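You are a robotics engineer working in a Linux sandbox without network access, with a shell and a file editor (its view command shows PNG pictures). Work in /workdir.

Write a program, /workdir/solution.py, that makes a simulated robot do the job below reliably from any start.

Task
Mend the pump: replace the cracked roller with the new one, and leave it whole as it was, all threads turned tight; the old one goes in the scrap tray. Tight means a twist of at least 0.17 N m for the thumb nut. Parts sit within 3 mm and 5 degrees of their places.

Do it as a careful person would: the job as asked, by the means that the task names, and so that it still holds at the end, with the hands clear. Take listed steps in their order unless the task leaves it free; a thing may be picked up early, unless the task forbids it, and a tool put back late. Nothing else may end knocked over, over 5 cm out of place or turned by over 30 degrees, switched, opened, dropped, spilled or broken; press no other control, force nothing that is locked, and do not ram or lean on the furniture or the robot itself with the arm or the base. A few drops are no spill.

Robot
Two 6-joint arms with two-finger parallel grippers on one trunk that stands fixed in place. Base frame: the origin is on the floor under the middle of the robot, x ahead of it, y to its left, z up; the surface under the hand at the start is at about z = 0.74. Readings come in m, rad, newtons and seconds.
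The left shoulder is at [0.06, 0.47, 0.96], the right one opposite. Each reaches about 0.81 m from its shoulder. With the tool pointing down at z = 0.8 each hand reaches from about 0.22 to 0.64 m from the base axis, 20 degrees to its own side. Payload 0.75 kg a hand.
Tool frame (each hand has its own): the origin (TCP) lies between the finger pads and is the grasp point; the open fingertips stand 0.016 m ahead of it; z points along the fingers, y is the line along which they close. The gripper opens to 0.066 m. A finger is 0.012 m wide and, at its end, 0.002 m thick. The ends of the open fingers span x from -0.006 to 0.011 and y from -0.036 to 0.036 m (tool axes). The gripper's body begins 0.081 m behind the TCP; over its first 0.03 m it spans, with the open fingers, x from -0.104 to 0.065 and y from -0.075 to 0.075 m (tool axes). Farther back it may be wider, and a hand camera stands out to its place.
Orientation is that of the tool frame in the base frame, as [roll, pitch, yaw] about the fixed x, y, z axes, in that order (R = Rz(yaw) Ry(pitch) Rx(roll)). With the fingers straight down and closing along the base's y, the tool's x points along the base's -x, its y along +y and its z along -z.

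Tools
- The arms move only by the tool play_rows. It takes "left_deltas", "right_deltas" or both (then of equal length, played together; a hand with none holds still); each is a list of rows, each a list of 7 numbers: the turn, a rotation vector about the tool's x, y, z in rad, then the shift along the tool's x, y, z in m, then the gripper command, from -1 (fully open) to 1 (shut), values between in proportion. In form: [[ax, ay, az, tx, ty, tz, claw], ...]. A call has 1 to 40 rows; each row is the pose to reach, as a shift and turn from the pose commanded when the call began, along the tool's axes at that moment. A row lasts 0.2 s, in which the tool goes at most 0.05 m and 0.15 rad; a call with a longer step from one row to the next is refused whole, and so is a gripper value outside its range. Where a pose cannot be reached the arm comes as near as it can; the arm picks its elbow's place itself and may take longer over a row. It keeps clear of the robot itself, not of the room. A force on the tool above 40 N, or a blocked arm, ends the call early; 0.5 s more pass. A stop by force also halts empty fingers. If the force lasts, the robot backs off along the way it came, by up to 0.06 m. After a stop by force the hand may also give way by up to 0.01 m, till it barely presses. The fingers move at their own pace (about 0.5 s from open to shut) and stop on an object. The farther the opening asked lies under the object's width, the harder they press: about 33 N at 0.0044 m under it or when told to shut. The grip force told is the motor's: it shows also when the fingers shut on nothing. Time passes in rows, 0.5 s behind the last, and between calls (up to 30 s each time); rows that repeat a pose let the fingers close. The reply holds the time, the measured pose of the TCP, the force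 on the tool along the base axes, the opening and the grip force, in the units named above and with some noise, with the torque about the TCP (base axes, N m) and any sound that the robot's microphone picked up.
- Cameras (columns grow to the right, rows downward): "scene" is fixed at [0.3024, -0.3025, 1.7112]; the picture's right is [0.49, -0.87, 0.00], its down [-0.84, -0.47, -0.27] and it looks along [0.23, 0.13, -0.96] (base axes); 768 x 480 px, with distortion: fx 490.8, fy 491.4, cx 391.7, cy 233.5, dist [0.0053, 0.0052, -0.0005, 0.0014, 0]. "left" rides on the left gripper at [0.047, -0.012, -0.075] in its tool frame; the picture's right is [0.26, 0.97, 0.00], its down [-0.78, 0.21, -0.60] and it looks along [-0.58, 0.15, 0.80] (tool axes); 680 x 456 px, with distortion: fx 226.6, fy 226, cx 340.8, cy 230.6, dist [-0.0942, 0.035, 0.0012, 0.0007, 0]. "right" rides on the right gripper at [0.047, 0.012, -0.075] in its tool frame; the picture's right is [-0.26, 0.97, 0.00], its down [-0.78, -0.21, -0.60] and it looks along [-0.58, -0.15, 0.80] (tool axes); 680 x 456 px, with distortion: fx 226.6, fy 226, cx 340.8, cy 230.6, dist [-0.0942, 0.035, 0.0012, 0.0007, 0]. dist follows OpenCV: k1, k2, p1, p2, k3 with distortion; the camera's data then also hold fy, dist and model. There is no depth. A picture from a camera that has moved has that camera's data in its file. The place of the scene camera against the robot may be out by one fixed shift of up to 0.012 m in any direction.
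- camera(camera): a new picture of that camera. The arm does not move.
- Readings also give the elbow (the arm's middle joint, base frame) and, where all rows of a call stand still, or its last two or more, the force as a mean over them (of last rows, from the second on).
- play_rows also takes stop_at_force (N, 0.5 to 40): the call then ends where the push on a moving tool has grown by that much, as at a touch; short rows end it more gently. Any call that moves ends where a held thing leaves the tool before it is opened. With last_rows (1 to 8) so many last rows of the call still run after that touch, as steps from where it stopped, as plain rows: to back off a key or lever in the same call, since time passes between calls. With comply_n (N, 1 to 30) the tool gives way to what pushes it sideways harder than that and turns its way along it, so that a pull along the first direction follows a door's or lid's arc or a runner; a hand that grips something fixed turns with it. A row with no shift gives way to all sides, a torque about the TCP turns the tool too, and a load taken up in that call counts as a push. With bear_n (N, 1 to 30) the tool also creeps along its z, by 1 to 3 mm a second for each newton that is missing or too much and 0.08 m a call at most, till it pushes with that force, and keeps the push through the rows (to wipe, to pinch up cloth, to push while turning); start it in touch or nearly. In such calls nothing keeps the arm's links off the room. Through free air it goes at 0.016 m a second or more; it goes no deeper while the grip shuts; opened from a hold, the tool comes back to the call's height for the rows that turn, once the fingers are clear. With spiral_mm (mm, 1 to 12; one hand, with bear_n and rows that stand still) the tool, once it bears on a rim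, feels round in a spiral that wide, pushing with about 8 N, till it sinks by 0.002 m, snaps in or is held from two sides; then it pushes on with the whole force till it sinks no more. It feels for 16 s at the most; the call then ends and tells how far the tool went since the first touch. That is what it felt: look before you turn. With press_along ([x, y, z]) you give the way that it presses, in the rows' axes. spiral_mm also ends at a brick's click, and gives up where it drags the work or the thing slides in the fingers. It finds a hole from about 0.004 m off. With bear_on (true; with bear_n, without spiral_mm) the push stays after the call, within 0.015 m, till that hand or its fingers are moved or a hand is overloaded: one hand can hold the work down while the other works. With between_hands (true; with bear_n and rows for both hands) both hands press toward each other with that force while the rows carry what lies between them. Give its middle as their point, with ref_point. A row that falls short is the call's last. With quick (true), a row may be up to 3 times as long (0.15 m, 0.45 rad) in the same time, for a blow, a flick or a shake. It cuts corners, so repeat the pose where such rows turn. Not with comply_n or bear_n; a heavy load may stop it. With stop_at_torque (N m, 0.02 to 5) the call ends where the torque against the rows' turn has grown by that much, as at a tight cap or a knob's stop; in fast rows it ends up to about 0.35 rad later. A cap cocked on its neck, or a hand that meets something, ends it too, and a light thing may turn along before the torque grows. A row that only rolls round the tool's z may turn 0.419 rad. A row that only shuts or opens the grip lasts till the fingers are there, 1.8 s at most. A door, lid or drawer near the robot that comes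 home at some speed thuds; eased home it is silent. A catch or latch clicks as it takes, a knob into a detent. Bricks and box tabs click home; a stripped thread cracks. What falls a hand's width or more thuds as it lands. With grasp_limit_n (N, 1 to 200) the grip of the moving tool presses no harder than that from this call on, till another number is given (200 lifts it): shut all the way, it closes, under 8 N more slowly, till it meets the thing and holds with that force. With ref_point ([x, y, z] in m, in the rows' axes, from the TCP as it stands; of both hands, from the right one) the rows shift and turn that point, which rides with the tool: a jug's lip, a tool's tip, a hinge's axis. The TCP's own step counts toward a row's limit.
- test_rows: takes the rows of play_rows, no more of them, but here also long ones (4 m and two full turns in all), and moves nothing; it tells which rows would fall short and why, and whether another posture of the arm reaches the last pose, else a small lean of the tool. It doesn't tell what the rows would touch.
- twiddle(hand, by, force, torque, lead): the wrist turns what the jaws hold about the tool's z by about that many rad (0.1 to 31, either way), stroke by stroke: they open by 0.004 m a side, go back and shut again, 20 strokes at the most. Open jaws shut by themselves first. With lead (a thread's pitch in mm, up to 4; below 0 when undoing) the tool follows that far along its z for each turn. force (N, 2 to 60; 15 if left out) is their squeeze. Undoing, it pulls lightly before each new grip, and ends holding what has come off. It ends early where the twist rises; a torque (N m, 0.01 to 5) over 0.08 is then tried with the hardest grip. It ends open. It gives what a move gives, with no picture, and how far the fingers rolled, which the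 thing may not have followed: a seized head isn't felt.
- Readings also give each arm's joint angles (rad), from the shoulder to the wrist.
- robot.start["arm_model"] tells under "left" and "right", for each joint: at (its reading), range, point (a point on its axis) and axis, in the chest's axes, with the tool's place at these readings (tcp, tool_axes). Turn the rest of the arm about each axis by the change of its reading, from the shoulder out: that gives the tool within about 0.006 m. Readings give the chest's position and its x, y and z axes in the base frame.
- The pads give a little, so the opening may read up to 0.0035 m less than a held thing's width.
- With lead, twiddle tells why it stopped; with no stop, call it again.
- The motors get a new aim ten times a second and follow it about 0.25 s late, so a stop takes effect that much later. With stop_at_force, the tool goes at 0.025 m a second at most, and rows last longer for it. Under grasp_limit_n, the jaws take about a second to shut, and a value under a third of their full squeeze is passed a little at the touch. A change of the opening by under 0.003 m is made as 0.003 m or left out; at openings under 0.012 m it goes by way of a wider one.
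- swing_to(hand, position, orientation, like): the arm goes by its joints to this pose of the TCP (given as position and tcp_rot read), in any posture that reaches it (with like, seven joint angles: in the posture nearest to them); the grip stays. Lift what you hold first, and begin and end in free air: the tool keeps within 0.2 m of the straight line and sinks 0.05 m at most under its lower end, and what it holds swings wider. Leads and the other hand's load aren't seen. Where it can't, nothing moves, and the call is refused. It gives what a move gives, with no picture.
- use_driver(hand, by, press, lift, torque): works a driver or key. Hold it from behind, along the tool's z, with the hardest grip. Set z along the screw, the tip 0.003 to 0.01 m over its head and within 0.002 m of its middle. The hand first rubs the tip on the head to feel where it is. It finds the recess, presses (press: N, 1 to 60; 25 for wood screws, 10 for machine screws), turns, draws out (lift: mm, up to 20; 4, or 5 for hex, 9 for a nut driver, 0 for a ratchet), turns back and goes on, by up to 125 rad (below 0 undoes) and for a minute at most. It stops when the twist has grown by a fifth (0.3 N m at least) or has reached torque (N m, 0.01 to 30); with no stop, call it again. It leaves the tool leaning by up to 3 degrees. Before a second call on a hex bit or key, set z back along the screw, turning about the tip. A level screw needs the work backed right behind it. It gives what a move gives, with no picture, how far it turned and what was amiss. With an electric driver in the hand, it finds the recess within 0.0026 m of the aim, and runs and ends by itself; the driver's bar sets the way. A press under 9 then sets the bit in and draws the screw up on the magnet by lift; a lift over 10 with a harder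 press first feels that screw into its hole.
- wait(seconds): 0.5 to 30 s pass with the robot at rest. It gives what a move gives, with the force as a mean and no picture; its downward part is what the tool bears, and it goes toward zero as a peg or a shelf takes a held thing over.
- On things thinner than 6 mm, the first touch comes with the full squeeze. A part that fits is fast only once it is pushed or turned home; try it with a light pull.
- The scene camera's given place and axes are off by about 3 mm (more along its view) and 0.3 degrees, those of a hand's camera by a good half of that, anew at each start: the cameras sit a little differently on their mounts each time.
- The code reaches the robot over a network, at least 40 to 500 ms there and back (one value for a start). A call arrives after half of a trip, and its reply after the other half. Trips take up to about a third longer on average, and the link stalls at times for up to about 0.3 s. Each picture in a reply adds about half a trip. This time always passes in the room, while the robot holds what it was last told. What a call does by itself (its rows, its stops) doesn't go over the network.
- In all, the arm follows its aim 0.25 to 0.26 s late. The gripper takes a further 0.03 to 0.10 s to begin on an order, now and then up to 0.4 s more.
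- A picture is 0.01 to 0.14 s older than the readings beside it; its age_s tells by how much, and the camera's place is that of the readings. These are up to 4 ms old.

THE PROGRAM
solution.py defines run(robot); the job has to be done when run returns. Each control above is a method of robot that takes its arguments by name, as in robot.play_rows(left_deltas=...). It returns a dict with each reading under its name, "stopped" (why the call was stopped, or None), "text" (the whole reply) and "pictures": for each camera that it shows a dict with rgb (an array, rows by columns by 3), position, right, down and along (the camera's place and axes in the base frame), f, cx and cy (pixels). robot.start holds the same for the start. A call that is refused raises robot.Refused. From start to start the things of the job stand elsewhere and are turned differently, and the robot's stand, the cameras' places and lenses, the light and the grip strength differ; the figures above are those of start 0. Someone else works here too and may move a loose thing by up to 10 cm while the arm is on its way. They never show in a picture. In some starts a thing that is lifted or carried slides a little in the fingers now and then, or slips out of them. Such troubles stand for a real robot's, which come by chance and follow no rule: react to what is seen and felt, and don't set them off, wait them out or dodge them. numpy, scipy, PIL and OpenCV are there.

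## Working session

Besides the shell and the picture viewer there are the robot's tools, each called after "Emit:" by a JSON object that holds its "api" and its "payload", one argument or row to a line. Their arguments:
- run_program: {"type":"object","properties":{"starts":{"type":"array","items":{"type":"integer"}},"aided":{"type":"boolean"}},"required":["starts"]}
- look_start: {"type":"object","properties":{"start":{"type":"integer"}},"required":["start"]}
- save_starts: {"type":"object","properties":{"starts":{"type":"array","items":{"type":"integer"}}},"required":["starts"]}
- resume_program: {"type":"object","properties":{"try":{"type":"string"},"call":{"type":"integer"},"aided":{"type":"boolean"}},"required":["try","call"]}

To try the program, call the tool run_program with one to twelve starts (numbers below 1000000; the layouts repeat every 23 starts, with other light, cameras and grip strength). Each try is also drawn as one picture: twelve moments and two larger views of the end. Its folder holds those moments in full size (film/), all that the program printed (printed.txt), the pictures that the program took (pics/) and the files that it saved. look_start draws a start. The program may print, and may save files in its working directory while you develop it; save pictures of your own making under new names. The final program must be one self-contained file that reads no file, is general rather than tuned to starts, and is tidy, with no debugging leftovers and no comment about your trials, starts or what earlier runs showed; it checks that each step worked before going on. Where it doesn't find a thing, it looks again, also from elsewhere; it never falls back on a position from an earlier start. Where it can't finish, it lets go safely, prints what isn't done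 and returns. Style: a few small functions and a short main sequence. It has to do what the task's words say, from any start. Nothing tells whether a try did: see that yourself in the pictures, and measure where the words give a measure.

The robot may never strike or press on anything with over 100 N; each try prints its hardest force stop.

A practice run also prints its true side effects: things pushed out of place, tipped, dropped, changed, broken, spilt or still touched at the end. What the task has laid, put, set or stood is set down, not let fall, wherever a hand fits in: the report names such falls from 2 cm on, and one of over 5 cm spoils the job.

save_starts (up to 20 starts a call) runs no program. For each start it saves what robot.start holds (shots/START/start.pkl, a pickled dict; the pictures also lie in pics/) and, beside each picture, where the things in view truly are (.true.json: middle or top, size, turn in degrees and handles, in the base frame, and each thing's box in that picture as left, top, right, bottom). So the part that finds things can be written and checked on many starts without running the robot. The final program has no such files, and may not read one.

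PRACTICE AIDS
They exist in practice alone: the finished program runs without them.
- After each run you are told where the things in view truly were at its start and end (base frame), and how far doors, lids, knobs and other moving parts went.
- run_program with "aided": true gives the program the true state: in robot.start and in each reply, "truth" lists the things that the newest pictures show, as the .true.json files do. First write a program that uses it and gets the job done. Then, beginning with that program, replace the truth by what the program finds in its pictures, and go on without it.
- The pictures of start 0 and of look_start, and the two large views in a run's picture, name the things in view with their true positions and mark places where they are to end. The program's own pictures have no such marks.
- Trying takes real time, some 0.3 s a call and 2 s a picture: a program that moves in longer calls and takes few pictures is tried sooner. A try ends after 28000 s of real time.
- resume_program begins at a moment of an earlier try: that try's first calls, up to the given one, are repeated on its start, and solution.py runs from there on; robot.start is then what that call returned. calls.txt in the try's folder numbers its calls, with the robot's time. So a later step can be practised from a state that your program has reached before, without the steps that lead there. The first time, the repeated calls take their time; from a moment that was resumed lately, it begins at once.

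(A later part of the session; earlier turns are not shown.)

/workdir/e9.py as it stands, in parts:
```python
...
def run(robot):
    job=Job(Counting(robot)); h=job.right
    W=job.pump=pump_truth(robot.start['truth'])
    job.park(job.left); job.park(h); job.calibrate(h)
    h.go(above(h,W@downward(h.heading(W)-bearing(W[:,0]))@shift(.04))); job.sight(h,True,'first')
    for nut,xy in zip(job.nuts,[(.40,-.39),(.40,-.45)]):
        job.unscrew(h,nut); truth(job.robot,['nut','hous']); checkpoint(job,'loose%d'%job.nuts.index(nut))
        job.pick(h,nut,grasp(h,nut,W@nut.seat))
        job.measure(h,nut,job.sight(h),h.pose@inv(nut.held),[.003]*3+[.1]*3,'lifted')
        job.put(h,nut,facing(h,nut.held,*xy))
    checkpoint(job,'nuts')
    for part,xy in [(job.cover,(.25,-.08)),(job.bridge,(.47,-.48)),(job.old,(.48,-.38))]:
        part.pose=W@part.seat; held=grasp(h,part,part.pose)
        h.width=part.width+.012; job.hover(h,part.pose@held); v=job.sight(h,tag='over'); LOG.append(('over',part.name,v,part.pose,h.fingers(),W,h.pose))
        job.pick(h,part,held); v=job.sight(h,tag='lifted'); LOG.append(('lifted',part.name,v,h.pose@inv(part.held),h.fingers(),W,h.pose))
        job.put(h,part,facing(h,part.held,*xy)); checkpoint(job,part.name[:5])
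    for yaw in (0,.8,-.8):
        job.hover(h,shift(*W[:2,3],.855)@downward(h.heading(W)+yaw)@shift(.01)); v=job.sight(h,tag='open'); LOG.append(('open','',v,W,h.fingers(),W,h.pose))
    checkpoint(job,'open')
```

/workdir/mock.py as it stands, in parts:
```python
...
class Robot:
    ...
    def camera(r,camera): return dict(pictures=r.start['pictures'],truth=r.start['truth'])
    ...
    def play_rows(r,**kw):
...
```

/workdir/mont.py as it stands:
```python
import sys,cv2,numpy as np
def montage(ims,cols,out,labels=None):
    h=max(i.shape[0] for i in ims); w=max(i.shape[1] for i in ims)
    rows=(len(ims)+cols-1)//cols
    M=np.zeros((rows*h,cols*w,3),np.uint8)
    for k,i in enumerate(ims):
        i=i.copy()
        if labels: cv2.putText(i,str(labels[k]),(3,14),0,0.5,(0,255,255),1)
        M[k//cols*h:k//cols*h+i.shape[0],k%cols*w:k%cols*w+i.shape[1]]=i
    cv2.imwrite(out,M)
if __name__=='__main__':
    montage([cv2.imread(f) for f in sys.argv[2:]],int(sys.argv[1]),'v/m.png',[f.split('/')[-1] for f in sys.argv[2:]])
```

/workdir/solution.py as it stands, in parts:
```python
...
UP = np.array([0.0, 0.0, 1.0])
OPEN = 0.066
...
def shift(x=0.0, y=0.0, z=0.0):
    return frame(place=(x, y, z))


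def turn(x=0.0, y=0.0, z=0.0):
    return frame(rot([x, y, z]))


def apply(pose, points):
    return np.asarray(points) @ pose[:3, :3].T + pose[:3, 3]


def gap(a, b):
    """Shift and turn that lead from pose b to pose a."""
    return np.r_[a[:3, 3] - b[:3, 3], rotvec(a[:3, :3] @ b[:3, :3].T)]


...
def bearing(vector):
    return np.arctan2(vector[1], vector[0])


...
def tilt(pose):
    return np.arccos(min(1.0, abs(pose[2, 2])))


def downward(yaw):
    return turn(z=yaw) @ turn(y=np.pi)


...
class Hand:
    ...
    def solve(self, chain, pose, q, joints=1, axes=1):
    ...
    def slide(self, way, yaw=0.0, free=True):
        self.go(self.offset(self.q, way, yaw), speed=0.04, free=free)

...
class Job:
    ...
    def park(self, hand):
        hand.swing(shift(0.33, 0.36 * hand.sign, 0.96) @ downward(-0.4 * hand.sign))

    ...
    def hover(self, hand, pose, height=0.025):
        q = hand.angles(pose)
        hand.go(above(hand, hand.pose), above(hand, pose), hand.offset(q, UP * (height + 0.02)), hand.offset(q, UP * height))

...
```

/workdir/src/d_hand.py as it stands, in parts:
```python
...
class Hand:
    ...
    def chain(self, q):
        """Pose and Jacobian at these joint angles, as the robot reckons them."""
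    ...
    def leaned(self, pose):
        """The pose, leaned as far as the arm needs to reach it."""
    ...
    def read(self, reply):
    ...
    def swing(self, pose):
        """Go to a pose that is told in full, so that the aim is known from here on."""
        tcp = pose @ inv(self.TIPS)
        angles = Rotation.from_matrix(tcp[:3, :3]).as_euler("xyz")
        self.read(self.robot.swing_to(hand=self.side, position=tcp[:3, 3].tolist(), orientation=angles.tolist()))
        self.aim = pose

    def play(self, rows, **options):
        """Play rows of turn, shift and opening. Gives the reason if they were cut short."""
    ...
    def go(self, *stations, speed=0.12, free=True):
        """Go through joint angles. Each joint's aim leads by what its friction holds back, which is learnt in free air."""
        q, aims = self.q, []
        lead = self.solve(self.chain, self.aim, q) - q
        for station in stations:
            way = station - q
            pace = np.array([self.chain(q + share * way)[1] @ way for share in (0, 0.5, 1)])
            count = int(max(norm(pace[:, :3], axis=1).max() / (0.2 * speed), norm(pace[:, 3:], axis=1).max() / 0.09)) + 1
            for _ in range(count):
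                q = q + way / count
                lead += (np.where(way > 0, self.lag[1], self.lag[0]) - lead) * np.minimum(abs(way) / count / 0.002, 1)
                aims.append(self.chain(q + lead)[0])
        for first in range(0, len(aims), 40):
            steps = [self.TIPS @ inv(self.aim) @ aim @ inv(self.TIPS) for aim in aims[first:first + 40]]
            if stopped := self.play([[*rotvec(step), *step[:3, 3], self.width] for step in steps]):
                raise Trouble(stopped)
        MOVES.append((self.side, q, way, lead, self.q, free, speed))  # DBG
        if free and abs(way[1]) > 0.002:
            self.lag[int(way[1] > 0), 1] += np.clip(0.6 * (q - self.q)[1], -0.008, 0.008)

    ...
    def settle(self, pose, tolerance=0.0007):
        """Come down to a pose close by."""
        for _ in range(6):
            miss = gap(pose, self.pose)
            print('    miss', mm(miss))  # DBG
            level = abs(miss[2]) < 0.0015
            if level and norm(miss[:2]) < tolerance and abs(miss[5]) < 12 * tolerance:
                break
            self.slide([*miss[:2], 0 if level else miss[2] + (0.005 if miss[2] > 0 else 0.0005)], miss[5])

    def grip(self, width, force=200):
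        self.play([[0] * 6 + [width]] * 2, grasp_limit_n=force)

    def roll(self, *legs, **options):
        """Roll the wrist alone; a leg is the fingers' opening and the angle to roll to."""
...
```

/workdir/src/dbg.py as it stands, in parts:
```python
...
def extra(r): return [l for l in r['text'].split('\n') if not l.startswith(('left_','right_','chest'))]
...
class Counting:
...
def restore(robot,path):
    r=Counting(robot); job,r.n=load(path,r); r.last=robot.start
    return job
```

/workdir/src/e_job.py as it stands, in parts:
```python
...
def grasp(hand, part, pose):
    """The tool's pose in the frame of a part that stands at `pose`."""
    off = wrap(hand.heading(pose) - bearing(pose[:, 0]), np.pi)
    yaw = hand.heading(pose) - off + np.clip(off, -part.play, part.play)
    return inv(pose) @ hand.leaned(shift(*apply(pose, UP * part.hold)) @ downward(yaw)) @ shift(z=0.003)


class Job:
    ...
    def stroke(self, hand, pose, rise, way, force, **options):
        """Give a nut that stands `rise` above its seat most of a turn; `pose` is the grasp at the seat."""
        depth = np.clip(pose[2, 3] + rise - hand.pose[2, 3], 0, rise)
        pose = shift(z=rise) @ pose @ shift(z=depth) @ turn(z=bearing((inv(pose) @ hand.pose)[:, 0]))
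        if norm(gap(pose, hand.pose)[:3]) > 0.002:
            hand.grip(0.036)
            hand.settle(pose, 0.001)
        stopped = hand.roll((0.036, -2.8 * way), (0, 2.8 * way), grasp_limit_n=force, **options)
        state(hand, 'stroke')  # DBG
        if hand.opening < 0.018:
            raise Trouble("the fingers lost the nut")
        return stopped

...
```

Emit:
{"api": "resume_program", "payload": {
  "try": "015_start4",
  "call": 72,
  "aided": true
}}

```text
start 4: the program ran to its end; ended at 160 s after 18 calls; force stops 0; side effects: dp nut0 is still touched; picture: runs/016_start4/film.png
truly, at the start (base frame, m): dosing pump housing middle [0.455, -0.143, 0.801], turned -126.0 degrees; pump roller middle [0.47, -0.132, 0.82], turned -126.0 degrees; new roller middle [0.636, 0.119, 0.751], turned -94.0 degrees; roller bridge middle [0.46, -0.146, 0.84], turned -126.0 degrees; pump cover middle [0.46, -0.146, 0.841], turned -126.0 degrees; thumb nut middle [0.496, -0.097, 0.86], turned -126.0 degrees; thumb nut middle [0.425, -0.196, 0.86], turned -126.0 degrees; cracked roller middle [0.45, -0.16, 0.82], turned -126.0 degrees; scrap tray top [0.629, -0.381, 0.744], turned -110.0 degrees; doser spares board middle [0.568, 0.155, 0.75], turned -93.0 degrees
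truly, at the end (base frame, m): dosing pump housing middle [0.455, -0.143, 0.801], turned -125.0 degrees; pump roller middle [0.47, -0.132, 0.82], turned -125.0 degrees; new roller middle [0.636, 0.119, 0.751], turned -94.0 degrees; roller bridge middle [0.46, -0.146, 0.84], turned -125.0 degrees; pump cover middle [0.46, -0.147, 0.841], turned -125.0 degrees; thumb nut middle [0.495, -0.096, 0.861], turned -169.0 degrees; thumb nut middle [0.402, -0.391, 0.749], turned -120.0 degrees; cracked roller middle [0.45, -0.16, 0.82], turned -125.0 degrees; doser spares board middle [0.568, 0.155, 0.75], turned -93.0 degrees; doser leaflet middle [0.817, -0.023, 0.873], turned -79.0 degrees; scrap tray middle [0.629, -0.381, 0.752], turned -110.0 degrees
147.0 [0.4947, -0.1004, 0.8671] [-3.116, 0.028, 1.051] 0.0359 [7.6, 5.2, 3.4] [-0.11, 0.23, 0.05] None
      [([0.455, -0.143, 0.801], -126.0), ([0.496, -0.097, 0.86], -126.0), ([0.402, -0.391, 0.749], -120.0)]
149.1 [0.4951, -0.1005, 0.8671] [-3.117, 0.028, 1.042] 0.0238 [-7.2, -6.6, -0.9] [0.09, -0.32, 0.04] None
      [([0.455, -0.143, 0.801], -126.0), ([0.496, -0.097, 0.86], -126.0), ([0.402, -0.391, 0.749], -120.0)]
150.5 [0.4953, -0.0993, 0.8674] [-3.107, -0.002, 1.822] 0.0238 [8.0, 6.2, 4.2] [-0.17, 0.3, -0.03] None
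      [([0.455, -0.143, 0.801], -125.0), ([0.495, -0.096, 0.86], -83.0), ([0.402, -0.391, 0.749], -120.0)]
152.0 [0.4957, -0.099, 0.8674] [-3.121, -0.024, 2.622] 0.0238 [12.0, 10.5, 6.4] [-0.2, 0.23, -0.02] None
      [([0.455, -0.143, 0.801], -125.0), ([0.495, -0.096, 0.86], -38.0), ([0.402, -0.391, 0.749], -120.0)]
153.4 [0.4956, -0.0985, 0.8676] [3.138, -0.03, -2.86] 0.0238 [7.2, 5.8, 4.9] [-0.08, 0.28, -0.03] None
      [([0.455, -0.143, 0.801], -125.0), ([0.495, -0.096, 0.86], 8.0), ([0.402, -0.391, 0.749], -120.0)]
154.9 [0.4954, -0.0982, 0.8676] [3.117, -0.018, -2.06] 0.0238 [18.1, 16.3, 9.8] [-0.22, 0.1, -0.03] None
      [([0.455, -0.143, 0.801], -125.0), ([0.495, -0.096, 0.86], 54.0), ([0.402, -0.391, 0.749], -120.0)]
156.3 [0.495, -0.0983, 0.8676] [3.11, 0.005, -1.258] 0.0238 [19.8, 17.6, 8.7] [-0.17, 0.17, -0.04] None
      [([0.455, -0.143, 0.801], -125.0), ([0.495, -0.096, 0.861], 99.0), ([0.402, -0.391, 0.749], -120.0)]
157.8 [0.4947, -0.0985, 0.8677] [3.122, 0.026, -0.459] 0.0238 [18.0, 16.0, 8.5] [0.0, 0.04, -0.04] None
      [([0.455, -0.143, 0.801], -125.0), ([0.495, -0.096, 0.861], 145.0), ([0.402, -0.391, 0.749], -120.0)]
159.2 [0.4947, -0.0989, 0.8679] [-3.138, 0.033, 0.342] 0.0238 [1.0, 1.0, 3.3] [-0.02, -0.13, -0.04] None
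      [([0.455, -0.143, 0.801], -125.0), ([0.495, -0.096, 0.861], -169.0), ([0.402, -0.391, 0.749], -120.0)]
```

```bash
cd /workdir && cat > e11.py <<'E'
def run(robot):
    q6=robot.start['right_joint angles'][6]
    def go(rows,**kw):
        r=robot.play_rows(right_deltas=rows,**kw)
        print(r['clock'],r['right_position'],r['right_tcp_rot'],r['right_opening'],r['right_ft_force'],r['right_moment'],r['stopped'])
        c=robot.camera(camera='right')
        print('     ',[(o['centre'],o['yaw']) for o in c['truth'] if 'nut' in o['name'] or 'hous' in o['name']])
    go([[0,0,a,0,0,0,1-2*.036/OPEN] for a in np.linspace(0,2.8-q6,8)]+[[0,0,a,0,0,0,1] for a in np.linspace(2.8-q6,-2.8-q6,15)],grasp_limit_n=20)
E
cat src/[a-e]_*.py src/dbg.py e11.py > solution.py
```

```text
(no output)
```

Emit:
{"api": "resume_program", "payload": {
  "try": "015_start4",
  "call": 72,
  "aided": true
}}

```text
start 4: the program ran to its end; ended at 151 s after 2 calls; force stops 0; side effects: dp nut0 is still touched; picture: runs/017_start4/film.png
truly, at the start (base frame, m): dosing pump housing middle [0.455, -0.143, 0.801], turned -126.0 degrees; pump roller middle [0.47, -0.132, 0.82], turned -126.0 degrees; new roller middle [0.636, 0.119, 0.751], turned -94.0 degrees; roller bridge middle [0.46, -0.146, 0.84], turned -126.0 degrees; pump cover middle [0.46, -0.146, 0.841], turned -126.0 degrees; thumb nut middle [0.496, -0.097, 0.86], turned -126.0 degrees; thumb nut middle [0.425, -0.196, 0.86], turned -126.0 degrees; cracked roller middle [0.45, -0.16, 0.82], turned -126.0 degrees; scrap tray top [0.629, -0.381, 0.744], turned -110.0 degrees; doser spares board middle [0.568, 0.155, 0.75], turned -93.0 degrees
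truly, at the end (base frame, m): dosing pump housing middle [0.455, -0.143, 0.801], turned -126.0 degrees; pump roller middle [0.47, -0.132, 0.82], turned -126.0 degrees; new roller middle [0.636, 0.119, 0.751], turned -94.0 degrees; roller bridge middle [0.46, -0.146, 0.84], turned -126.0 degrees; pump cover middle [0.461, -0.147, 0.841], turned -126.0 degrees; thumb nut middle [0.495, -0.097, 0.861], turned -169.0 degrees; thumb nut middle [0.402, -0.391, 0.749], turned -120.0 degrees; cracked roller middle [0.45, -0.16, 0.82], turned -126.0 degrees; doser spares board middle [0.568, 0.155, 0.75], turned -93.0 degrees; doser leaflet middle [0.817, -0.023, 0.873], turned -79.0 degrees; scrap tray middle [0.629, -0.381, 0.752], turned -110.0 degrees
150.7 [0.4956, -0.099, 0.8678] [-3.138, 0.031, 0.34] 0.0238 [17.2, 13.8, 8.3] [-0.31, 0.07, 0.02] None
      [([0.455, -0.143, 0.801], -126.0), ([0.495, -0.097, 0.861], -169.0), ([0.402, -0.391, 0.749], -120.0)]
```

```bash
cd /workdir; ls runs/017_start4/film; python -c "
import cv2,glob
from mont import montage
f=sorted(glob.glob('runs/017_start4/film/*'))
print(cv2.imread(f[0]).shape)"
```

```text
00_144s.png
01_144s.png
02_144s.png
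03_144s.png
04_144s.png
05_144s.png
06_151s.png
07_151s.png
08_151s.png
09_151s.png
10_151s.png
11_151s.png
(400, 640, 3)
```

```bash
cd /workdir && python - <<'E'
s=open('/workdir/src/d_hand.py').read()
s=s.replace("        for first in range(0, len(aims), 40):","        aims.append(aims[-1])\n        for first in range(0, len(aims), 40):")
open('/workdir/src/d_hand.py','w').write(s)
s=open('/workdir/src/e_job.py').read()
s=s.replace("    return inv(pose) @ hand.leaned(shift(*apply(pose, UP * part.hold)) @ downward(yaw)) @ shift(z=0.003)",
"    tool = hand.leaned(shift(*apply(pose, UP * part.hold)) @ downward(yaw))\n    return inv(pose) @ tool @ shift(z=0.003 - 0.008 * tilt(tool))")
i=s.index("        depth = np.clip"); j=s.index("        stopped = hand.roll((0.036")
s=s[:i]+'''        pose = shift(z=rise) @ pose @ turn(z=bearing((inv(pose) @ hand.pose)[:, 0]))
        *aside, depth = (inv(pose) @ hand.pose)[:3, 3]
        if norm(aside) > 0.002 or not -0.002 < depth < rise + 0.004 - 0.007 * tilt(pose):
            hand.grip(0.036)
            hand.settle(pose @ shift(z=np.clip(depth, 0, rise)), 0.0012)
'''+s[j:]
open('/workdir/src/e_job.py','w').write(s)
s=open('/workdir/e9.py').read()
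i=s.index("    job=Job("); j=s.index("        job.unscrew")
s=s[:i]+'''    job=restore(robot,'/workdir/runs/015_start4/ck_loose0.pkl'); job.robot.n=72; h=job.right; W=job.pump
    job.mounted.remove(job.nuts[0]); job.nuts[0].pose=shift(.4013,-.3901,.74)
    h.play([[0,0,0,0,0,-z,.036] for z in (.02,.04,.06)]); h.swing(shift(.46,-.14,.92)@downward(.7))
    for nut,xy in zip(job.nuts[1:],[(.40,-.45)]):
'''+s[j:]
open('/workdir/e12.py','w').write(s)
E
cat src/[a-e]_*.py src/dbg.py e12.py > solution.py; python mock.py 4 | tail -2
```

```text
  sight [2.2 0.4 0.5][-0.6  0.4 -0.1] 0.03
== CHECKPOINT open call 148 t None
```

Emit:
{"api": "resume_program", "payload": {
  "try": "015_start4",
  "call": 72,
  "aided": true
}}

```text
start 4: the program crashed; ended at 178 s after 16 calls; force stops 0; side effects: none; picture: runs/018_start4/film.png
truly, at the start (base frame, m): dosing pump housing middle [0.455, -0.143, 0.801], turned -126.0 degrees; pump roller middle [0.47, -0.132, 0.82], turned -126.0 degrees; new roller middle [0.636, 0.119, 0.751], turned -94.0 degrees; roller bridge middle [0.46, -0.146, 0.84], turned -126.0 degrees; pump cover middle [0.46, -0.146, 0.841], turned -126.0 degrees; thumb nut middle [0.496, -0.097, 0.86], turned -126.0 degrees; thumb nut middle [0.425, -0.196, 0.86], turned -126.0 degrees; cracked roller middle [0.45, -0.16, 0.82], turned -126.0 degrees; scrap tray top [0.629, -0.381, 0.744], turned -110.0 degrees; doser spares board middle [0.568, 0.155, 0.75], turned -93.0 degrees
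truly, at the end (base frame, m): dosing pump housing middle [0.455, -0.143, 0.801], turned -126.0 degrees; pump roller middle [0.47, -0.132, 0.82], turned -126.0 degrees; new roller middle [0.636, 0.119, 0.751], turned -94.0 degrees; roller bridge middle [0.46, -0.146, 0.84], turned -126.0 degrees; pump cover middle [0.461, -0.147, 0.841], turned -126.0 degrees; thumb nut middle [0.496, -0.097, 0.861], turned -163.0 degrees; thumb nut middle [0.402, -0.391, 0.749], turned -120.0 degrees; cracked roller middle [0.45, -0.16, 0.82], turned -126.0 degrees; scrap tray top [0.629, -0.381, 0.744], turned -110.0 degrees; doser spares board middle [0.568, 0.155, 0.75], turned -93.0 degrees; doser leaflet middle [0.817, -0.023, 0.873], turned -79.0 degrees; scrap tray middle [0.629, -0.381, 0.752], turned -110.0 degrees
  sight [0.2 0.  0.5][ 0.3 -0.2  0.1] 0.99
    miss [  0.4  -0.7 -24.3][-1.2  1.2 -0.2]
    miss [-0.3  0.2  2.8][0.  0.2 0.2]
    miss [-0.3 -0.3 -2.7][-0.1  0.3 -0.1]
    miss [-0.2 -0.6  1. ][ 0.   0.2 -0.1]
stroke t 160.4 p [498.2 -94.7 854.4] op 0.0238 F [5.1 4.3 0.5] M [-0.2   0.13 -0.04] gf 18.5 []
    miss [-2.3 -2.   4.6][-0.2  0.3 -0.3]
    miss [-0.1  0.  -5.2][-0.1  0.1  0.1]
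    miss [ 0.5 -0.5  4.8][ 0.3 -0.4 -0.1]
    miss [2.8 1.1 0.3][ 0.7 -0.8 -0.1]
    miss [ 0.5  0.7 -2.3][ 0.6 -0.1  0.3]
    miss [1.7 1.1 2.2][ 0.6 -0.4 -0. ]
stroke t 178.2 p [498.1 -94.5 876. ] op 0.0 F [-7.5 -6.2 -4.8] M [ 0.07 -0.26  0.  ] gf 0.1 []
Traceback (most recent call last):
  File "solution.py", line 602, in run
    job.unscrew(h,nut); truth(job.robot,['nut','hous']); checkpoint(job,'loose%d'%job.nuts.index(nut))
    ~~~~~~~~~~~^^^^^^^
  File "solution.py", line 516, in unscrew
    self.stroke(hand, pose, min(k * 0.0009, 0.006), -1, 20 if k == 0 else 9)
    ~~~~~~~~~~~^^^^^^^^^^^^^^^^^^^^^^^^^^^^^^^^^^^^^^^^^^^^^^^^^^^^^^^^^^^^^
  File "solution.py", line 501, in stroke
    raise Trouble("the fingers lost the nut")
<run_path>.Trouble: the fingers lost the nut
```

```bash
cd /workdir && cut -c1-130 runs/018_start4/printed.txt | head -95
```

```text
  sight [0.2 0.  0.5][ 0.3 -0.2  0.1] 0.99
    miss [  0.4  -0.7 -24.3][-1.2  1.2 -0.2]
    miss [-0.3  0.2  2.8][0.  0.2 0.2]
    miss [-0.3 -0.3 -2.7][-0.1  0.3 -0.1]
    miss [-0.2 -0.6  1. ][ 0.   0.2 -0.1]
stroke t 160.4 p [498.2 -94.7 854.4] op 0.0238 F [5.1 4.3 0.5] M [-0.2   0.13 -0.04] gf 18.5 []
    miss [-2.3 -2.   4.6][-0.2  0.3 -0.3]
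    miss [-0.1  0.  -5.2][-0.1  0.1  0.1]
    miss [ 0.5 -0.5  4.8][ 0.3 -0.4 -0.1]
    miss [2.8 1.1 0.3][ 0.7 -0.8 -0.1]
    miss [ 0.5  0.7 -2.3][ 0.6 -0.1  0.3]
    miss [1.7 1.1 2.2][ 0.6 -0.4 -0. ]
stroke t 178.2 p [498.1 -94.5 876. ] op 0.0 F [-7.5 -6.2 -4.8] M [ 0.07 -0.26  0.  ] gf 0.1 []
Traceback (most recent call last):
  File "solution.py", line 602, in run
    job.unscrew(h,nut); truth(job.robot,['nut','hous']); checkpoint(job,'loose%d'%job.nuts.index(nut))
    ~~~~~~~~~~~^^^^^^^
  File "solution.py", line 516, in unscrew
    self.stroke(hand, pose, min(k * 0.0009, 0.006), -1, 20 if k == 0 else 9)
    ~~~~~~~~~~~^^^^^^^^^^^^^^^^^^^^^^^^^^^^^^^^^^^^^^^^^^^^^^^^^^^^^^^^^^^^^
  File "solution.py", line 501, in stroke
    raise Trouble("the fingers lost the nut")
<run_path>.Trouble: the fingers lost the nut
```

```bash
cd /workdir && cat > e13.py <<'E'
def run(robot):
    job=Job(Counting(robot)); h=job.right
    job.park(job.left); job.park(h)
    def rep(tag,T):
        a=h.solve(h.chain,h.aim,h.q)
        print(tag,h.reply['clock'],np.round((h.pose-T)[:3,3]*1e3,1),'q',np.round(h.reply['right_joint angles'],3),'lag',np.round((a-h.q)*1e3).astype(int),h.force[::2],[l for l in extra(h.reply)[1:] if 'joints allow' not in l] or '')
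    for d in (0.575,0.55):
        T=shift(.06+d*np.cos(-.1),-.47+d*np.sin(-.1),.858)@downward(-.1)
        h.width=.036; job.hover(h,T); h.slide(gap(T,h.pose)[:3]); rep('start',T)
        for k in range(4):
            h.roll((.036,2.8),(.025,-2.8),grasp_limit_n=9); rep('both',T)
            h.slide(gap(T,h.pose)[:3]); rep(' fix',T)
        for a in (-1.4,0,1.4,2.8,1.4,0,-1.4,-2.8,2.8,-2.8):
            h.roll((.025,a)); rep(str(a),T)
        h.roll((.025,0))
E
cat src/[a-e]_*.py src/dbg.py e13.py > solution.py; python mock.py 4 | tail -1
```

```text
-2.8 130.2 [ 0.5 -0.3  0. ] q [-0.098  0.795  0.     0.967 -0.008  1.379 -2.8  ] lag [0 0 0 0 0 0] [ 0.9 -1.2] 
```

Emit:
{"api": "run_program", "payload": {
  "starts": [4],
  "aided": true
}}

```text
start 4: the program ran to its end; ended at 130 s after 44 calls; force stops 0; side effects: none; picture: runs/019_start4/film.png
truly, at the start (base frame, m): dosing pump housing middle [0.455, -0.143, 0.801], turned -126.0 degrees; pump roller middle [0.47, -0.132, 0.82], turned -126.0 degrees; new roller middle [0.636, 0.119, 0.751], turned -94.0 degrees; roller bridge middle [0.46, -0.146, 0.84], turned -126.0 degrees; pump cover middle [0.46, -0.146, 0.841], turned -126.0 degrees; thumb nut middle [0.496, -0.097, 0.86], turned -126.0 degrees; thumb nut middle [0.425, -0.196, 0.86], turned -126.0 degrees; cracked roller middle [0.45, -0.16, 0.82], turned -126.0 degrees; scrap tray top [0.629, -0.381, 0.744], turned -110.0 degrees; doser spares board middle [0.568, 0.155, 0.75], turned -93.0 degrees
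truly, at the end (base frame, m): dosing pump housing middle [0.455, -0.143, 0.801], turned -126.0 degrees; pump roller middle [0.47, -0.132, 0.82], turned -126.0 degrees; new roller middle [0.636, 0.119, 0.751], turned -94.0 degrees; roller bridge middle [0.46, -0.146, 0.84], turned -126.0 degrees; pump cover middle [0.46, -0.146, 0.841], turned -126.0 degrees; thumb nut middle [0.496, -0.097, 0.86], turned -126.0 degrees; thumb nut middle [0.425, -0.196, 0.86], turned -126.0 degrees; cracked roller middle [0.45, -0.16, 0.82], turned -126.0 degrees; scrap tray top [0.629, -0.381, 0.744], turned -110.0 degrees; scrap tray middle [0.629, -0.381, 0.752], turned -110.0 degrees; doser spares board middle [0.568, 0.155, 0.75], turned -93.0 degrees
21  0.002  1.491  2.787] lag [  0 -46  -9   0   2  12] [21.1 -2.3] 
-2.8 66.4 [ 1.3 -1.4  3.4] q [-0.101  0.92   0.     0.719  0.     1.491 -2.791] lag [  0 -46  -7   2   2  -9] [13.7 -2.6] 
start 73.0 [ 2.2 -0.1 -0.6] q [-0.099  0.787  0.     0.983  0.     1.356  0.   ] lag [  2  -3 -17   0   1   3] [-21.8  -0.4] 
both 78.9 [ 4.   0.5 -2. ] q [-0.099  0.794  0.     0.974  0.     1.354 -2.789] lag [  1 -10  -7  -1   1 -12] [3.9 3.5] 
 fix 80.0 [ 0.7 -0.5  2.2] q [-0.098  0.787  0.     0.974 -0.007  1.374 -2.794] lag [  0 -49  -6   2   5   1] [11.6 -5. ] 
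both 87.1 [ 0.1 -0.4  4.9] q [-0.098  0.782  0.     0.974 -0.005  1.377 -2.787] lag [  1 -44  -7   1   1 -13] [-0.3 -6.3] 
 fix 88.2 [ 1.1  0.1 -0.8] q [-0.098  0.791  0.     0.977 -0.003  1.367 -2.798] lag [ 1 -1 -9  1  6 -1] [3.2 4.4] 
both 96.2 [ 0.4  0.3 -5.8] q [-0.098  0.801  0.     0.974 -0.003  1.367 -2.789] lag [  1 -11  -7   1   5 -11] [7.8 2.8] 
 fix 97.3 [0.3 0.3 1. ] q [-0.098  0.791  0.     0.97  -0.003  1.377 -2.798] lag [  1 -51  -3  -3   0   0] [11.7 -4.5] 
both 104.7 [ 0.9 -0.4  4.5] q [-0.098  0.785  0.     0.97  -0.005  1.377 -2.786] lag [  1 -45  -3  -1   0 -14] [17.  -2.2] 
 fix 105.8 [-1.1 -0.2 -2.8] q [-0.098  0.792  0.     0.983 -0.005  1.368 -2.796] lag [  1   1 -16   4  11  -2] [2.  4.2] 
-1.4 107.5 [-1.6  0.7 -6.2] q [-0.098  0.801  0.     0.976 -0.002  1.375 -1.408] lag [ 1 -9 -9  0  5  9] [0.  2.5] 
0 109.2 [-2.   0.9 -5.9] q [-0.098  0.803  0.     0.97   0.     1.382 -0.014] lag [  1 -11  -4  -1  -2  14] [-2.3  2.3] 
1.4 111.0 [-1.5  1.  -6.6] q [-0.098  0.803  0.     0.974  0.     1.377  1.388] lag [  0 -11  -7   0   3  13] [7.6 3.8] 
2.8 112.7 [-2.   1.2 -6.7] q [-0.098  0.803  0.     0.974  0.002  1.379  2.786] lag [  1 -11  -7  -2   0  15] [-2.   1.9] 
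1.4 114.4 [-1.6  1.1 -6.7] q [-0.098  0.803  0.     0.974  0.     1.375  1.41 ] lag [  0 -10  -8   0   4 -10] [6.8 3.8] 
0 116.2 [-2.   1.1 -7.8] q [-0.098  0.803  0.     0.977  0.     1.375  0.01 ] lag [  1 -11 -11  -1   6  -9] [8.5 2.8] 
-1.4 118.0 [-2.1  1.2 -8.6] q [-0.098  0.803  0.     0.979  0.     1.372 -1.386] lag [  1 -11 -13  -2   8 -14] [7.9 2.7] 
-2.8 119.7 [-2.6  1.  -8.3] q [-0.098  0.803  0.     0.979  0.     1.375 -2.787] lag [  1 -12 -12  -1   5 -13] [-12.3  -0.3] 
2.8 123.4 [-3.1  1.7 -6.9] q [-0.098  0.803  0.     0.974  0.002  1.382  2.784] lag [  0 -11  -8  -3  -4  16] [-7.7  1.1] 
-2.8 127.1 [-1.8  1.  -8.3] q [-0.098  0.805  0.     0.979  0.     1.37  -2.793] lag [  1 -12 -12  -1   8  -7] [1.7 1.5]
```

```bash
cd /workdir && head -24 runs/019_start4/printed.txt
```

```text
start 10.9 [-0.5  0.   0.6] q [-0.101  0.927  0.     0.716  0.002  1.503  0.003] lag [-1 -7 -4  1 -1  0] [-4.4  2.4] 
both 16.8 [-1.3  0.6 -3.4] q [-0.101  0.934  0.     0.714  0.003  1.504 -2.794] lag [ -1 -15  -1  -1  -4  -6] [-25.7  -1.9] 
 fix 17.9 [-1.3 -0.1 -4.8] q [-0.101  0.932  0.     0.723  0.002  1.494 -2.798] lag [ -1 -49 -10  -2   3  -1] [20.1 -2.7] 
both 25.5 [-1.2 -0.5 -4.3] q [-0.101  0.929  0.     0.728  0.     1.491 -2.786] lag [ -1 -46 -15   0   7 -14] [ 3.7 -5.2] 
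 fix 26.6 [-0.1  0.5 -2. ] q [-0.101  0.927  0.     0.724  0.005  1.489 -2.798] lag [ -1 -52 -12   0  -3   0] [ 6.7 -6.6] 
both 34.3 [2.2 0.  2. ] q [-0.101  0.92   0.     0.723  0.003  1.484 -2.786] lag [ -1 -46 -10   2   3 -14] [29.6 -0.4] 
 fix 35.5 [-0.   0.   1.8] q [-0.101  0.92   0.     0.723  0.002  1.492 -2.8  ] lag [ -1  -4 -11   0   3   0] [4.5 4.4] 
both 43.7 [-0.7  0.2 -2.5] q [-0.101  0.929  0.     0.721  0.003  1.494 -2.794] lag [ -1 -13  -9  -1   2  -6] [-10.4   0.5] 
 fix 44.9 [ 0.3 -0.6  0.6] q [-0.103  0.929  0.     0.71   0.003  1.501 -2.8  ] lag [  0 -55   2  -2  -8   0] [11.  -2.9] 
-1.4 46.6 [ 0.9 -1.2  1. ] q [-0.103  0.923  0.     0.721  0.002  1.491 -1.412] lag [  1 -48  -9  -1   3  12] [29.7 -0.9] 
0 48.3 [ 1.4 -1.3  3.5] q [-0.103  0.92   0.     0.717  0.002  1.492 -0.014] lag [  1 -45  -7   0   2  13] [28.2  0.1] 
1.4 50.0 [ 0.9 -0.9  3.2] q [-0.103  0.92   0.     0.719  0.002  1.494  1.389] lag [  0 -46  -7   0   0  10] [-5. -6.] 
2.8 51.8 [ 0.8 -1.   3.3] q [-0.103  0.92   0.     0.719  0.002  1.494  2.787] lag [  0 -46  -6   0  -1  13] [23.  -1.3] 
1.4 53.5 [ 1.  -1.2  3.7] q [-0.103  0.92   0.     0.716  0.002  1.496  1.412] lag [  0 -46  -4   0  -2 -12] [-6.9 -4.6] 
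0 55.2 [ 0.6 -1.2  2.4] q [-0.103  0.92   0.     0.721  0.002  1.494  0.012] lag [  1 -46 -10   0   1 -12] [11.7 -2.7] 
-1.4 57.0 [ 0.8 -1.2  2.3] q [-0.103  0.92   0.     0.723  0.002  1.491 -1.386] lag [  1 -45 -11  -1   3 -14] [23.7 -1.3] 
-2.8 58.7 [ 1.3 -1.2  4.4] q [-0.101  0.92   0.     0.714  0.     1.496 -2.793] lag [  0 -46  -2   1  -3  -7] [-6.6 -5.1] 
2.8 62.5 [ 1.  -0.8  2.6] q [-0.101  0.92   0.     0.721  0.002  1.491  2.787] lag [  0 -46  -9   0   2  12] [21.1 -2.3] 
-2.8 66.4 [ 1.3 -1.4  3.4] q [-0.101  0.92   0.     0.719  0.     1.491 -2.791] lag [  0 -46  -7   2   2  -9] [13.7 -2.6] 
start 73.0 [ 2.2 -0.1 -0.6] q [-0.099  0.787  0.     0.983  0.     1.356  0.   ] lag [  2  -3 -17   0   1   3] [-21.8  -0.4] 
both 78.9 [ 4.   0.5 -2. ] q [-0.099  0.794  0.     0.974  0.     1.354 -2.789] lag [  1 -10  -7  -1   1 -12] [3.9 3.5] 
 fix 80.0 [ 0.7 -0.5  2.2] q [-0.098  0.787  0.     0.974 -0.007  1.374 -2.794] lag [  0 -49  -6   2   5   1] [11.6 -5. ] 
both 87.1 [ 0.1 -0.4  4.9] q [-0.098  0.782  0.     0.974 -0.005  1.377 -2.787] lag [  1 -44  -7   1   1 -13] [-0.3 -6.3] 
 fix 88.2 [ 1.1  0.1 -0.8] q [-0.098  0.791  0.     0.977 -0.003  1.367 -2.798] lag [ 1 -1 -9  1  6 -1] [3.2 4.4] 
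```

```bash
cd /workdir && python - <<'E'
s=open('/workdir/src/d_hand.py').read()
s=s.replace("        aims.append(aims[-1])\n","        lead[1] = self.lag[:, 1].mean()  # else the shoulder creeps on\n        aims += [aims[-1], aims[-1], self.chain(q + lead)[0]]\n")
s=s.replace("""            level = abs(miss[2]) < 0.0015
            if level and norm(miss[:2]) < tolerance and abs(miss[5]) < 12 * tolerance:
                break
            self.slide([*miss[:2], 0 if level else miss[2] + (0.005 if miss[2] > 0 else 0.0005)], miss[5])
""","""            miss[2] *= abs(miss[2]) > 0.0015
            if not miss[2] and norm(miss[:2]) < tolerance and abs(miss[5]) < 12 * tolerance:
                break
            self.slide(miss[:3], miss[5])
""").replace("Come down to a pose close by.","Close in on a pose near by.")
open('/workdir/src/d_hand.py','w').write(s)
s=open('/workdir/src/e_job.py').read()
s=s.replace("        pose = shift(z=rise) @ pose @ turn(","        hand.roll((0.035, -2.8 * way))\n        pose = shift(z=rise) @ pose @ turn(")
s=s.replace("            hand.grip(0.036)\n","").replace("hand.roll((0.036, -2.8 * way), (0, 2.8 * way)","hand.roll((0, 2.8 * way)")
open('/workdir/src/e_job.py','w').write(s)
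E
cat src/[a-e]_*.py src/dbg.py e12.py > solution.py; python mock.py 4 | tail -2
```

```text
  sight [ 0.2  1.5 -0.3][-0.6 -0.3 -0.4] 0.03
  measure thumb nut [1.6 1.1 1.5][-0.4  0.6 -0.1] 0.12
Traceback (most recent call last):
  File "/workdir/mock.py", line 30, in <module>
    G['run'](Robot())
    ~~~~~~~~^^^^^^^^^
  File "/workdir/solution.py", line 606, in run
    job.put(h,nut,facing(h,nut.held,*xy))
    ~~~~~~~^^^^^^^^^^^^^^^^^^^^^^^^^^^^^^
  File "/workdir/solution.py", line 534, in put
    self.hover(hand, tool, 0.015)
    ~~~~~~~~~~^^^^^^^^^^^^^^^^^^^
  File "/workdir/solution.py", line 507, in hover
    hand.go(above(hand, hand.pose), above(hand, pose), hand.offset(q, UP * (height + 0.02)), hand.offset(q, UP * height))
    ~~~~~~~^^^^^^^^^^^^^^^^^^^^^^^^^^^^^^^^^^^^^^^^^^^^^^^^^^^^^^^^^^^^^^^^^^^^^^^^^^^^^^^^^^^^^^^^^^^^^^^^^^^^^^^^^^^^^^
  File "/workdir/solution.py", line 383, in go
    if stopped := self.play([[*rotvec(step), *step[:3, 3], self.width] for step in steps]):
                  ~~~~~~~~~^^^^^^^^^^^^^^^^^^^^^^^^^^^^^^^^^^^^^^^^^^^^^^^^^^^^^^^^^^^^^^^
  File "/workdir/solution.py", line 361, in play
    reply = self.robot.play_rows(**{f"{self.side}_deltas": rows.tolist()}, **options)
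  File "/workdir/solution.py", line 573, in call
    r=f(**kw); s.n+=1; s.last=r
  File "/workdir/mock.py", line 23, in play_rows
    assert np.linalg.norm(d[:3,3])<=.05 and (np.linalg.norm(w)<=.15 or np.linalg.norm(w[:2])+np.linalg.norm(d[:3,3])<1e-6 and abs(w[2])<=.419),(w,d[:3,3])
           ^^^^^^^^^^^^^^^^^^^^^^^^^^^^^^^^^^^^^^^^^^^^^^^^^^^^^^^^^^^^^^^^^^^^^^^^^^^^^^^^^^^^^^^^^^^^^^^^^^^^^^^^^^^^^^^^^^^^^^^^^^^^^^^^^^^
AssertionError: (array([-0.0014, -0.071 , -0.0019]), array([-0.0026,  0.0007, -0.0505]))
```

Emit:
{"api": "resume_program", "payload": {
  "try": "015_start4",
  "call": 72,
  "aided": true
}}

```text
start 4: the program ran to its end; ended at 348 s after 87 calls; force stops 0; side effects: none; picture: runs/020_start4/film.png
truly, at the start (base frame, m): dosing pump housing middle [0.455, -0.143, 0.801], turned -126.0 degrees; pump roller middle [0.47, -0.132, 0.82], turned -126.0 degrees; new roller middle [0.636, 0.119, 0.751], turned -94.0 degrees; roller bridge middle [0.46, -0.146, 0.84], turned -126.0 degrees; pump cover middle [0.46, -0.146, 0.841], turned -126.0 degrees; thumb nut middle [0.496, -0.097, 0.86], turned -126.0 degrees; thumb nut middle [0.425, -0.196, 0.86], turned -126.0 degrees; cracked roller middle [0.45, -0.16, 0.82], turned -126.0 degrees; scrap tray top [0.629, -0.381, 0.744], turned -110.0 degrees; doser spares board middle [0.568, 0.155, 0.75], turned -93.0 degrees
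truly, at the end (base frame, m): dosing pump housing middle [0.455, -0.143, 0.801], turned -126.0 degrees; pump roller middle [0.47, -0.132, 0.82], turned -126.0 degrees; new roller middle [0.636, 0.119, 0.751], turned -94.0 degrees; roller bridge middle [0.472, -0.482, 0.745], turned 179.0 degrees; pump cover middle [0.249, -0.08, 0.766], turned -116.0 degrees; thumb nut middle [0.403, -0.452, 0.749], turned -122.0 degrees; thumb nut middle [0.402, -0.391, 0.749], turned -120.0 degrees; cracked roller middle [0.481, -0.382, 0.754], turned -153.0 degrees; scrap tray top [0.629, -0.381, 0.744], turned -110.0 degrees; scrap tray middle [0.629, -0.381, 0.752], turned -110.0 degrees; doser spares board middle [0.568, 0.155, 0.75], turned -93.0 degrees; doser leaflet middle [0.817, -0.023, 0.873], turned -79.0 degrees
1]
  sight [-0.   0.3 -0.5][ 0. -0.  0.] 0.98
[250.1 -77.4 756.2][   0.5    0.4 -116.1]
   T pump cover [0.25, -0.078, 0.782] -116.0 0;
down t 272.2 p [248.1 -79.8 781.1] op 0.0109 F [3.4 7.8 6.9] M [-0.64  0.31 -0.01] gf 32.6 []
[-1.1  0.8 -0.3][ 0.2  0.1 -0. ]
[248.8 -79.  739.7][   0.1    0.3 -116.2]
   T dosing pump housing [0.455, -0.143, 0.801] -126.0 0;   T pump cover [0.249, -0.08, 0.766] -116.0 0;
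== CHECKPOINT cover call 125 t None
  sight [-0.3 -0.5 -0.1][ 0.  -0.1 -0.1] 0.99
    miss [ -0.9   1.7 -21.9][-0.5  1.  -0.2]
    miss [ 0.3 -0.2 -0.5][-0.4 -0.1  0. ]
gripped t 286.2 p [ 459.8 -145.7  838.9] op 0.0148 F [3.  3.1 0.4] M [-0.14  0.18  0.01] gf 33.2 []
lifted t 288.2 p [ 458.9 -146.6  855.8] op 0.0148 F [ 7.5  6.4 -1.4] M [-0.02  0.16 -0.02] gf 33.0 []
[-1.1 -0.6 17.4][ 0.7 -0.3 -0.1]
  sight [-0.2  0.1  0.2][ 0.1 -0.   0. ] 1.0
  measure bridge [-0.1  0.3  0.3][0.9 0.1 0. ] 0.97
[ 472.  -480.2  755.8][ -0.5  -0.2 178.7]
   T roller bridge [0.472, -0.481, 0.762] 179.0 1;
down t 298.3 p [ 471.5 -480.3  743.5] op 0.0148 F [ 3.2 -0.2  2.7] M [-0.08  0.51  0.01] gf 33.1 []
[ 1.4 -0.7 -1. ][-0.1 -0.2  0.3]
  measure bridge [-0.4 -0.1  0.1][-0.5  0.5 -0.2] 1.0
[ 471.  -480.8  739.1][  0.4   0.9 178.7]
   T dosing pump housing [0.455, -0.143, 0.801] -126.0 0;   T roller bridge [0.472, -0.482, 0.745] 179.0 0;
== CHECKPOINT bridg call 139 t None
  sight [ 0.2 -0.2  0. ][ 0. -0.  0.] 0.98
    miss [ -0.8  -0.7 -24.8][-0.9  1.2  0.1]
    miss [0.5 0.1 0.3][-0.   0.  -0.2]
gripped t 314.1 p [ 449.4 -160.   822.7] op 0.0207 F [ 4.3  1.7 -0.2] M [-0.12  0.18 -0.02] gf 33.2 []
lifted t 316.9 p [ 448.6 -159.9  867.8] op 0.0207 F [7.2 5.6 0.1] M [-0.1   0.17 -0.01] gf 33.0 []
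[-1.3 -0.  44.8][ 1.4 -1.7  0.3]
  sight [ 0.2 -0.1  0.5][-0.  -0.1 -0. ] 0.98
  measure cracked roller [0.1 0.  0.6][-0.  -2.4 -0.1] 0.84
[ 481.3 -380.5  757. ][   0.5    0.2 -152.8]
   T cracked roller [0.482, -0.382, 0.771] -153.0 1;
down t 325.7 p [ 480.9 -381.2  756.2] op 0.0207 F [-6.3 -0.6  5.7] M [-0.18  0.28  0.03] gf 32.6 []
[ 1.4 -1.3 -0.5][-0.  -0.1 -0.1]
  measure cracked roller [-0.6 -0.2  1.2][-0.4 -1.6 -0.3] 0.87
[ 480.9 -381.5  740.7][   2.2   -1.1 -153. ]
   T dosing pump housing [0.455, -0.143, 0.801] -126.0 0;   T cracked roller [0.481, -0.382, 0.754] -153.0 0;
== CHECKPOINT crack call 153 t None
  sight [-0.4  0.2 -0.1][ 0. -0. -0.] 0.96
  sight [ 0.5 -0.1  0. ][ 0.   0.3 -0. ] 0.95
  sight [ 0.6 -0.2 -0.3][ 0.1 -0.1  0. ] 0.98
== CHECKPOINT open call 159 t None
```

```bash
cd /workdir && cut -c1-130 runs/020_start4/printed.txt | head -75
```

```text
  sight [ 0.1 -0.   0.5][ 0.3 -0.1  0.2] 0.99
    miss [  1.2  -0.2 -22.6][-0.8  0.8 -0. ]
    miss [0.3 0.7 1.1][ 0.4  0.  -0.1]
    miss [-0.5 -0.4  0.9][0.1 0.2 0.2]
stroke t 161.2 p [497.2 -95.4 860.8] op 0.0238 F [-8.3 -7.1 -0.6] M [ 0.2  -0.22 -0.06] gf 19.1 []
    miss [-1.6 -1.5 -2.2][-0.1  0.5  0. ]
    miss [2.9 2.  4.1][ 1.  -0.8  0.1]
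    miss [-0.2  0.6  4.4][ 0.6  0.1 -0. ]
    miss [ 0.2 -0.9  0.9][ 0.2 -0.1 -0. ]
stroke t 174.4 p [496.1 -95.8 859.5] op 0.0242 F [8.8 7.3 2.1] M [ 0.15 -0.02 -0.04] gf 8.9 []
stroke t 183.7 p [495.2 -95.9 862. ] op 0.0246 F [-1.5 -0.2 -0.3] M [ 0.29 -0.07 -0.02] gf 9.0 []
stroke t 192.1 p [495.5 -96.  864.8] op 0.0246 F [-11.9  -9.6  -0.2] M [ 0.07  0.07 -0.04] gf 8.7 []
stroke t 201.4 p [495.8 -95.8 865.3] op 0.0242 F [-11.7  -8.2  -0.3] M [ 0.19 -0.09 -0.01] gf 9.7 []
stroke t 210.7 p [495.9 -96.  864. ] op 0.0242 F [-9.9 -8.9  0.3] M [ 0.08  0.08 -0.04] gf 9.1 []
stroke t 219.8 p [496.4 -95.3 866.2] op 0.0242 F [5.6 5.  3.8] M [-0.07  0.07 -0.05] gf 8.8 []
stroke t 229.2 p [495.4 -96.3 863.4] op 0.0242 F [-3.5 -3.7 -0.2] M [-0.02  0.12 -0.04] gf 8.3 []
   T dosing pump housing [0.455, -0.143, 0.801] -126.0 0;   T thumb nut [0.496, -0.097, 0.866] -88.0 0;   T thumb nut [0.402, -0.3
== CHECKPOINT loose1 call 99 t None
    miss [ 0.4 -0.1 -0.3][-0.   0.2 -1.7]
    miss [-0.1  0.1 -0.7][-0.   0.4  0. ]
gripped t 235.4 p [496.  -96.5 865.7] op 0.0234 F [-1.4 -1.3 -0.3] M [ 0.12 -0.04  0.01] gf 32.8 []
lifted t 237.4 p [495.4 -98.1 888.8] op 0.0234 F [-14.1 -11.1  -4.5] M [ 0.14 -0.23 -0.03] gf 33.1 []
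[-0.6 -1.5 23.8][ 0.5 -1.2 -0. ]
  sight [-0.3 -0.1  1. ][ 0.1 -0.2  0.1] 0.99
  measure thumb nut [ 0.1 -0.   1. ][-0.8  1.6 -0.4] 1.0
  measure thumb nut [ 0.2 -0.1  0.9][0.1 1.5 0.2] 0.96
[ 402.6 -451.2  757.5][   1.    -0.1 -163.3]
   T thumb nut [0.403, -0.452, 0.767] -123.0 1;   T thumb nut [0.402, -0.391, 0.749] -120.0 0;
down t 247.4 p [ 402.4 -450.6  748. ] op 0.0234 F [-2.9  0.4 -0.4] M [ 0.06 -0.24  0.  ] gf 33.1 []
[ 2.4 -0.6 -0.7][ 0.  -0.7 -0.4]
  measure thumb nut [ 0.3 -1.   0.9][-0.   1.8 -0.2] 1.0
[ 402.8 -451.6  740.2][  -1.6    0.2 -163.9]
   T dosing pump housing [0.455, -0.143, 0.801] -126.0 0;   T thumb nut [0.403, -0.452, 0.749] -122.0 0;   T thumb nut [0.402, -0.
== CHECKPOINT nuts call 111 t None
  sight [-0.4 -0.3 -0.4][-0.1 -0.1 -0. ] 0.97
    miss [  1.    0.1 -25.2][-1.   1.1 -0.2]
    miss [ 0.6  0.3 -0.3][ 0.  -0.  -0.2]
gripped t 261.8 p [ 459.2 -146.5  856.4] op 0.0109 F [-2.9 -2.   1. ] M [ 0.11 -0.12  0.01] gf 33.3 []
lifted t 263.9 p [ 458.4 -147.8  877.4] op 0.0109 F [10.9  8.5 -0.3] M [-0.25  0.17  0.01] gf 32.8 []
[-1.6 -1.8 21.4][ 0.3 -0.7  0.1]
  sight [-0.   0.3 -0.5][ 0. -0.  0.] 0.98
[250.1 -77.4 756.2][   0.5    0.4 -116.1]
   T pump cover [0.25, -0.078, 0.782] -116.0 0;
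down t 272.2 p [248.1 -79.8 781.1] op 0.0109 F [3.4 7.8 6.9] M [-0.64  0.31 -0.01] gf 32.6 []
[-1.1  0.8 -0.3][ 0.2  0.1 -0. ]
[248.8 -79.  739.7][   0.1    0.3 -116.2]
   T dosing pump housing [0.455, -0.143, 0.801] -126.0 0;   T pump cover [0.249, -0.08, 0.766] -116.0 0;
== CHECKPOINT cover call 125 t None
  sight [-0.3 -0.5 -0.1][ 0.  -0.1 -0.1] 0.99
    miss [ -0.9   1.7 -21.9][-0.5  1.  -0.2]
    miss [ 0.3 -0.2 -0.5][-0.4 -0.1  0. ]
gripped t 286.2 p [ 459.8 -145.7  838.9] op 0.0148 F [3.  3.1 0.4] M [-0.14  0.18  0.01] gf 33.2 []
lifted t 288.2 p [ 458.9 -146.6  855.8] op 0.0148 F [ 7.5  6.4 -1.4] M [-0.02  0.16 -0.02] gf 33.0 []
[-1.1 -0.6 17.4][ 0.7 -0.3 -0.1]
  sight [-0.2  0.1  0.2][ 0.1 -0.   0. ] 1.0
  measure bridge [-0.1  0.3  0.3][0.9 0.1 0. ] 0.97
[ 472.  -480.2  755.8][ -0.5  -0.2 178.7]
   T roller bridge [0.472, -0.481, 0.762] 179.0 1;
down t 298.3 p [ 471.5 -480.3  743.5] op 0.0148 F [ 3.2 -0.2  2.7] M [-0.08  0.51  0.01] gf 33.1 []
[ 1.4 -0.7 -1. ][-0.1 -0.2  0.3]
  measure bridge [-0.4 -0.1  0.1][-0.5  0.5 -0.2] 1.0
[ 471.  -480.8  739.1][  0.4   0.9 178.7]
   T dosing pump housing [0.455, -0.143, 0.801] -126.0 0;   T roller bridge [0.472, -0.482, 0.745] 179.0 0;
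== CHECKPOINT bridg call 139 t None
  sight [ 0.2 -0.2  0. ][ 0. -0.  0.] 0.98
    miss [ -0.8  -0.7 -24.8][-0.9  1.2  0.1]
    miss [0.5 0.1 0.3][-0.   0.  -0.2]
gripped t 314.1 p [ 449.4 -160.   822.7] op 0.0207 F [ 4.3  1.7 -0.2] M [-0.12  0.18 -0.02] gf 33.2 []
lifted t 316.9 p [ 448.6 -159.9  867.8] op 0.0207 F [7.2 5.6 0.1] M [-0.1   0.17 -0.01] gf 33.0 []
[-1.3 -0.  44.8][ 1.4 -1.7  0.3]
  sight [ 0.2 -0.1  0.5][-0.  -0.1 -0. ] 0.98
  measure cracked roller [0.1 0.  0.6][-0.  -2.4 -0.1] 0.84
[ 481.3 -380.5  757. ][   0.5    0.2 -152.8]
   T cracked roller [0.482, -0.382, 0.771] -153.0 1;
down t 325.7 p [ 480.9 -381.2  756.2] op 0.0207 F [-6.3 -0.6  5.7] M [-0.18  0.28  0.03] gf 32.6 []
```

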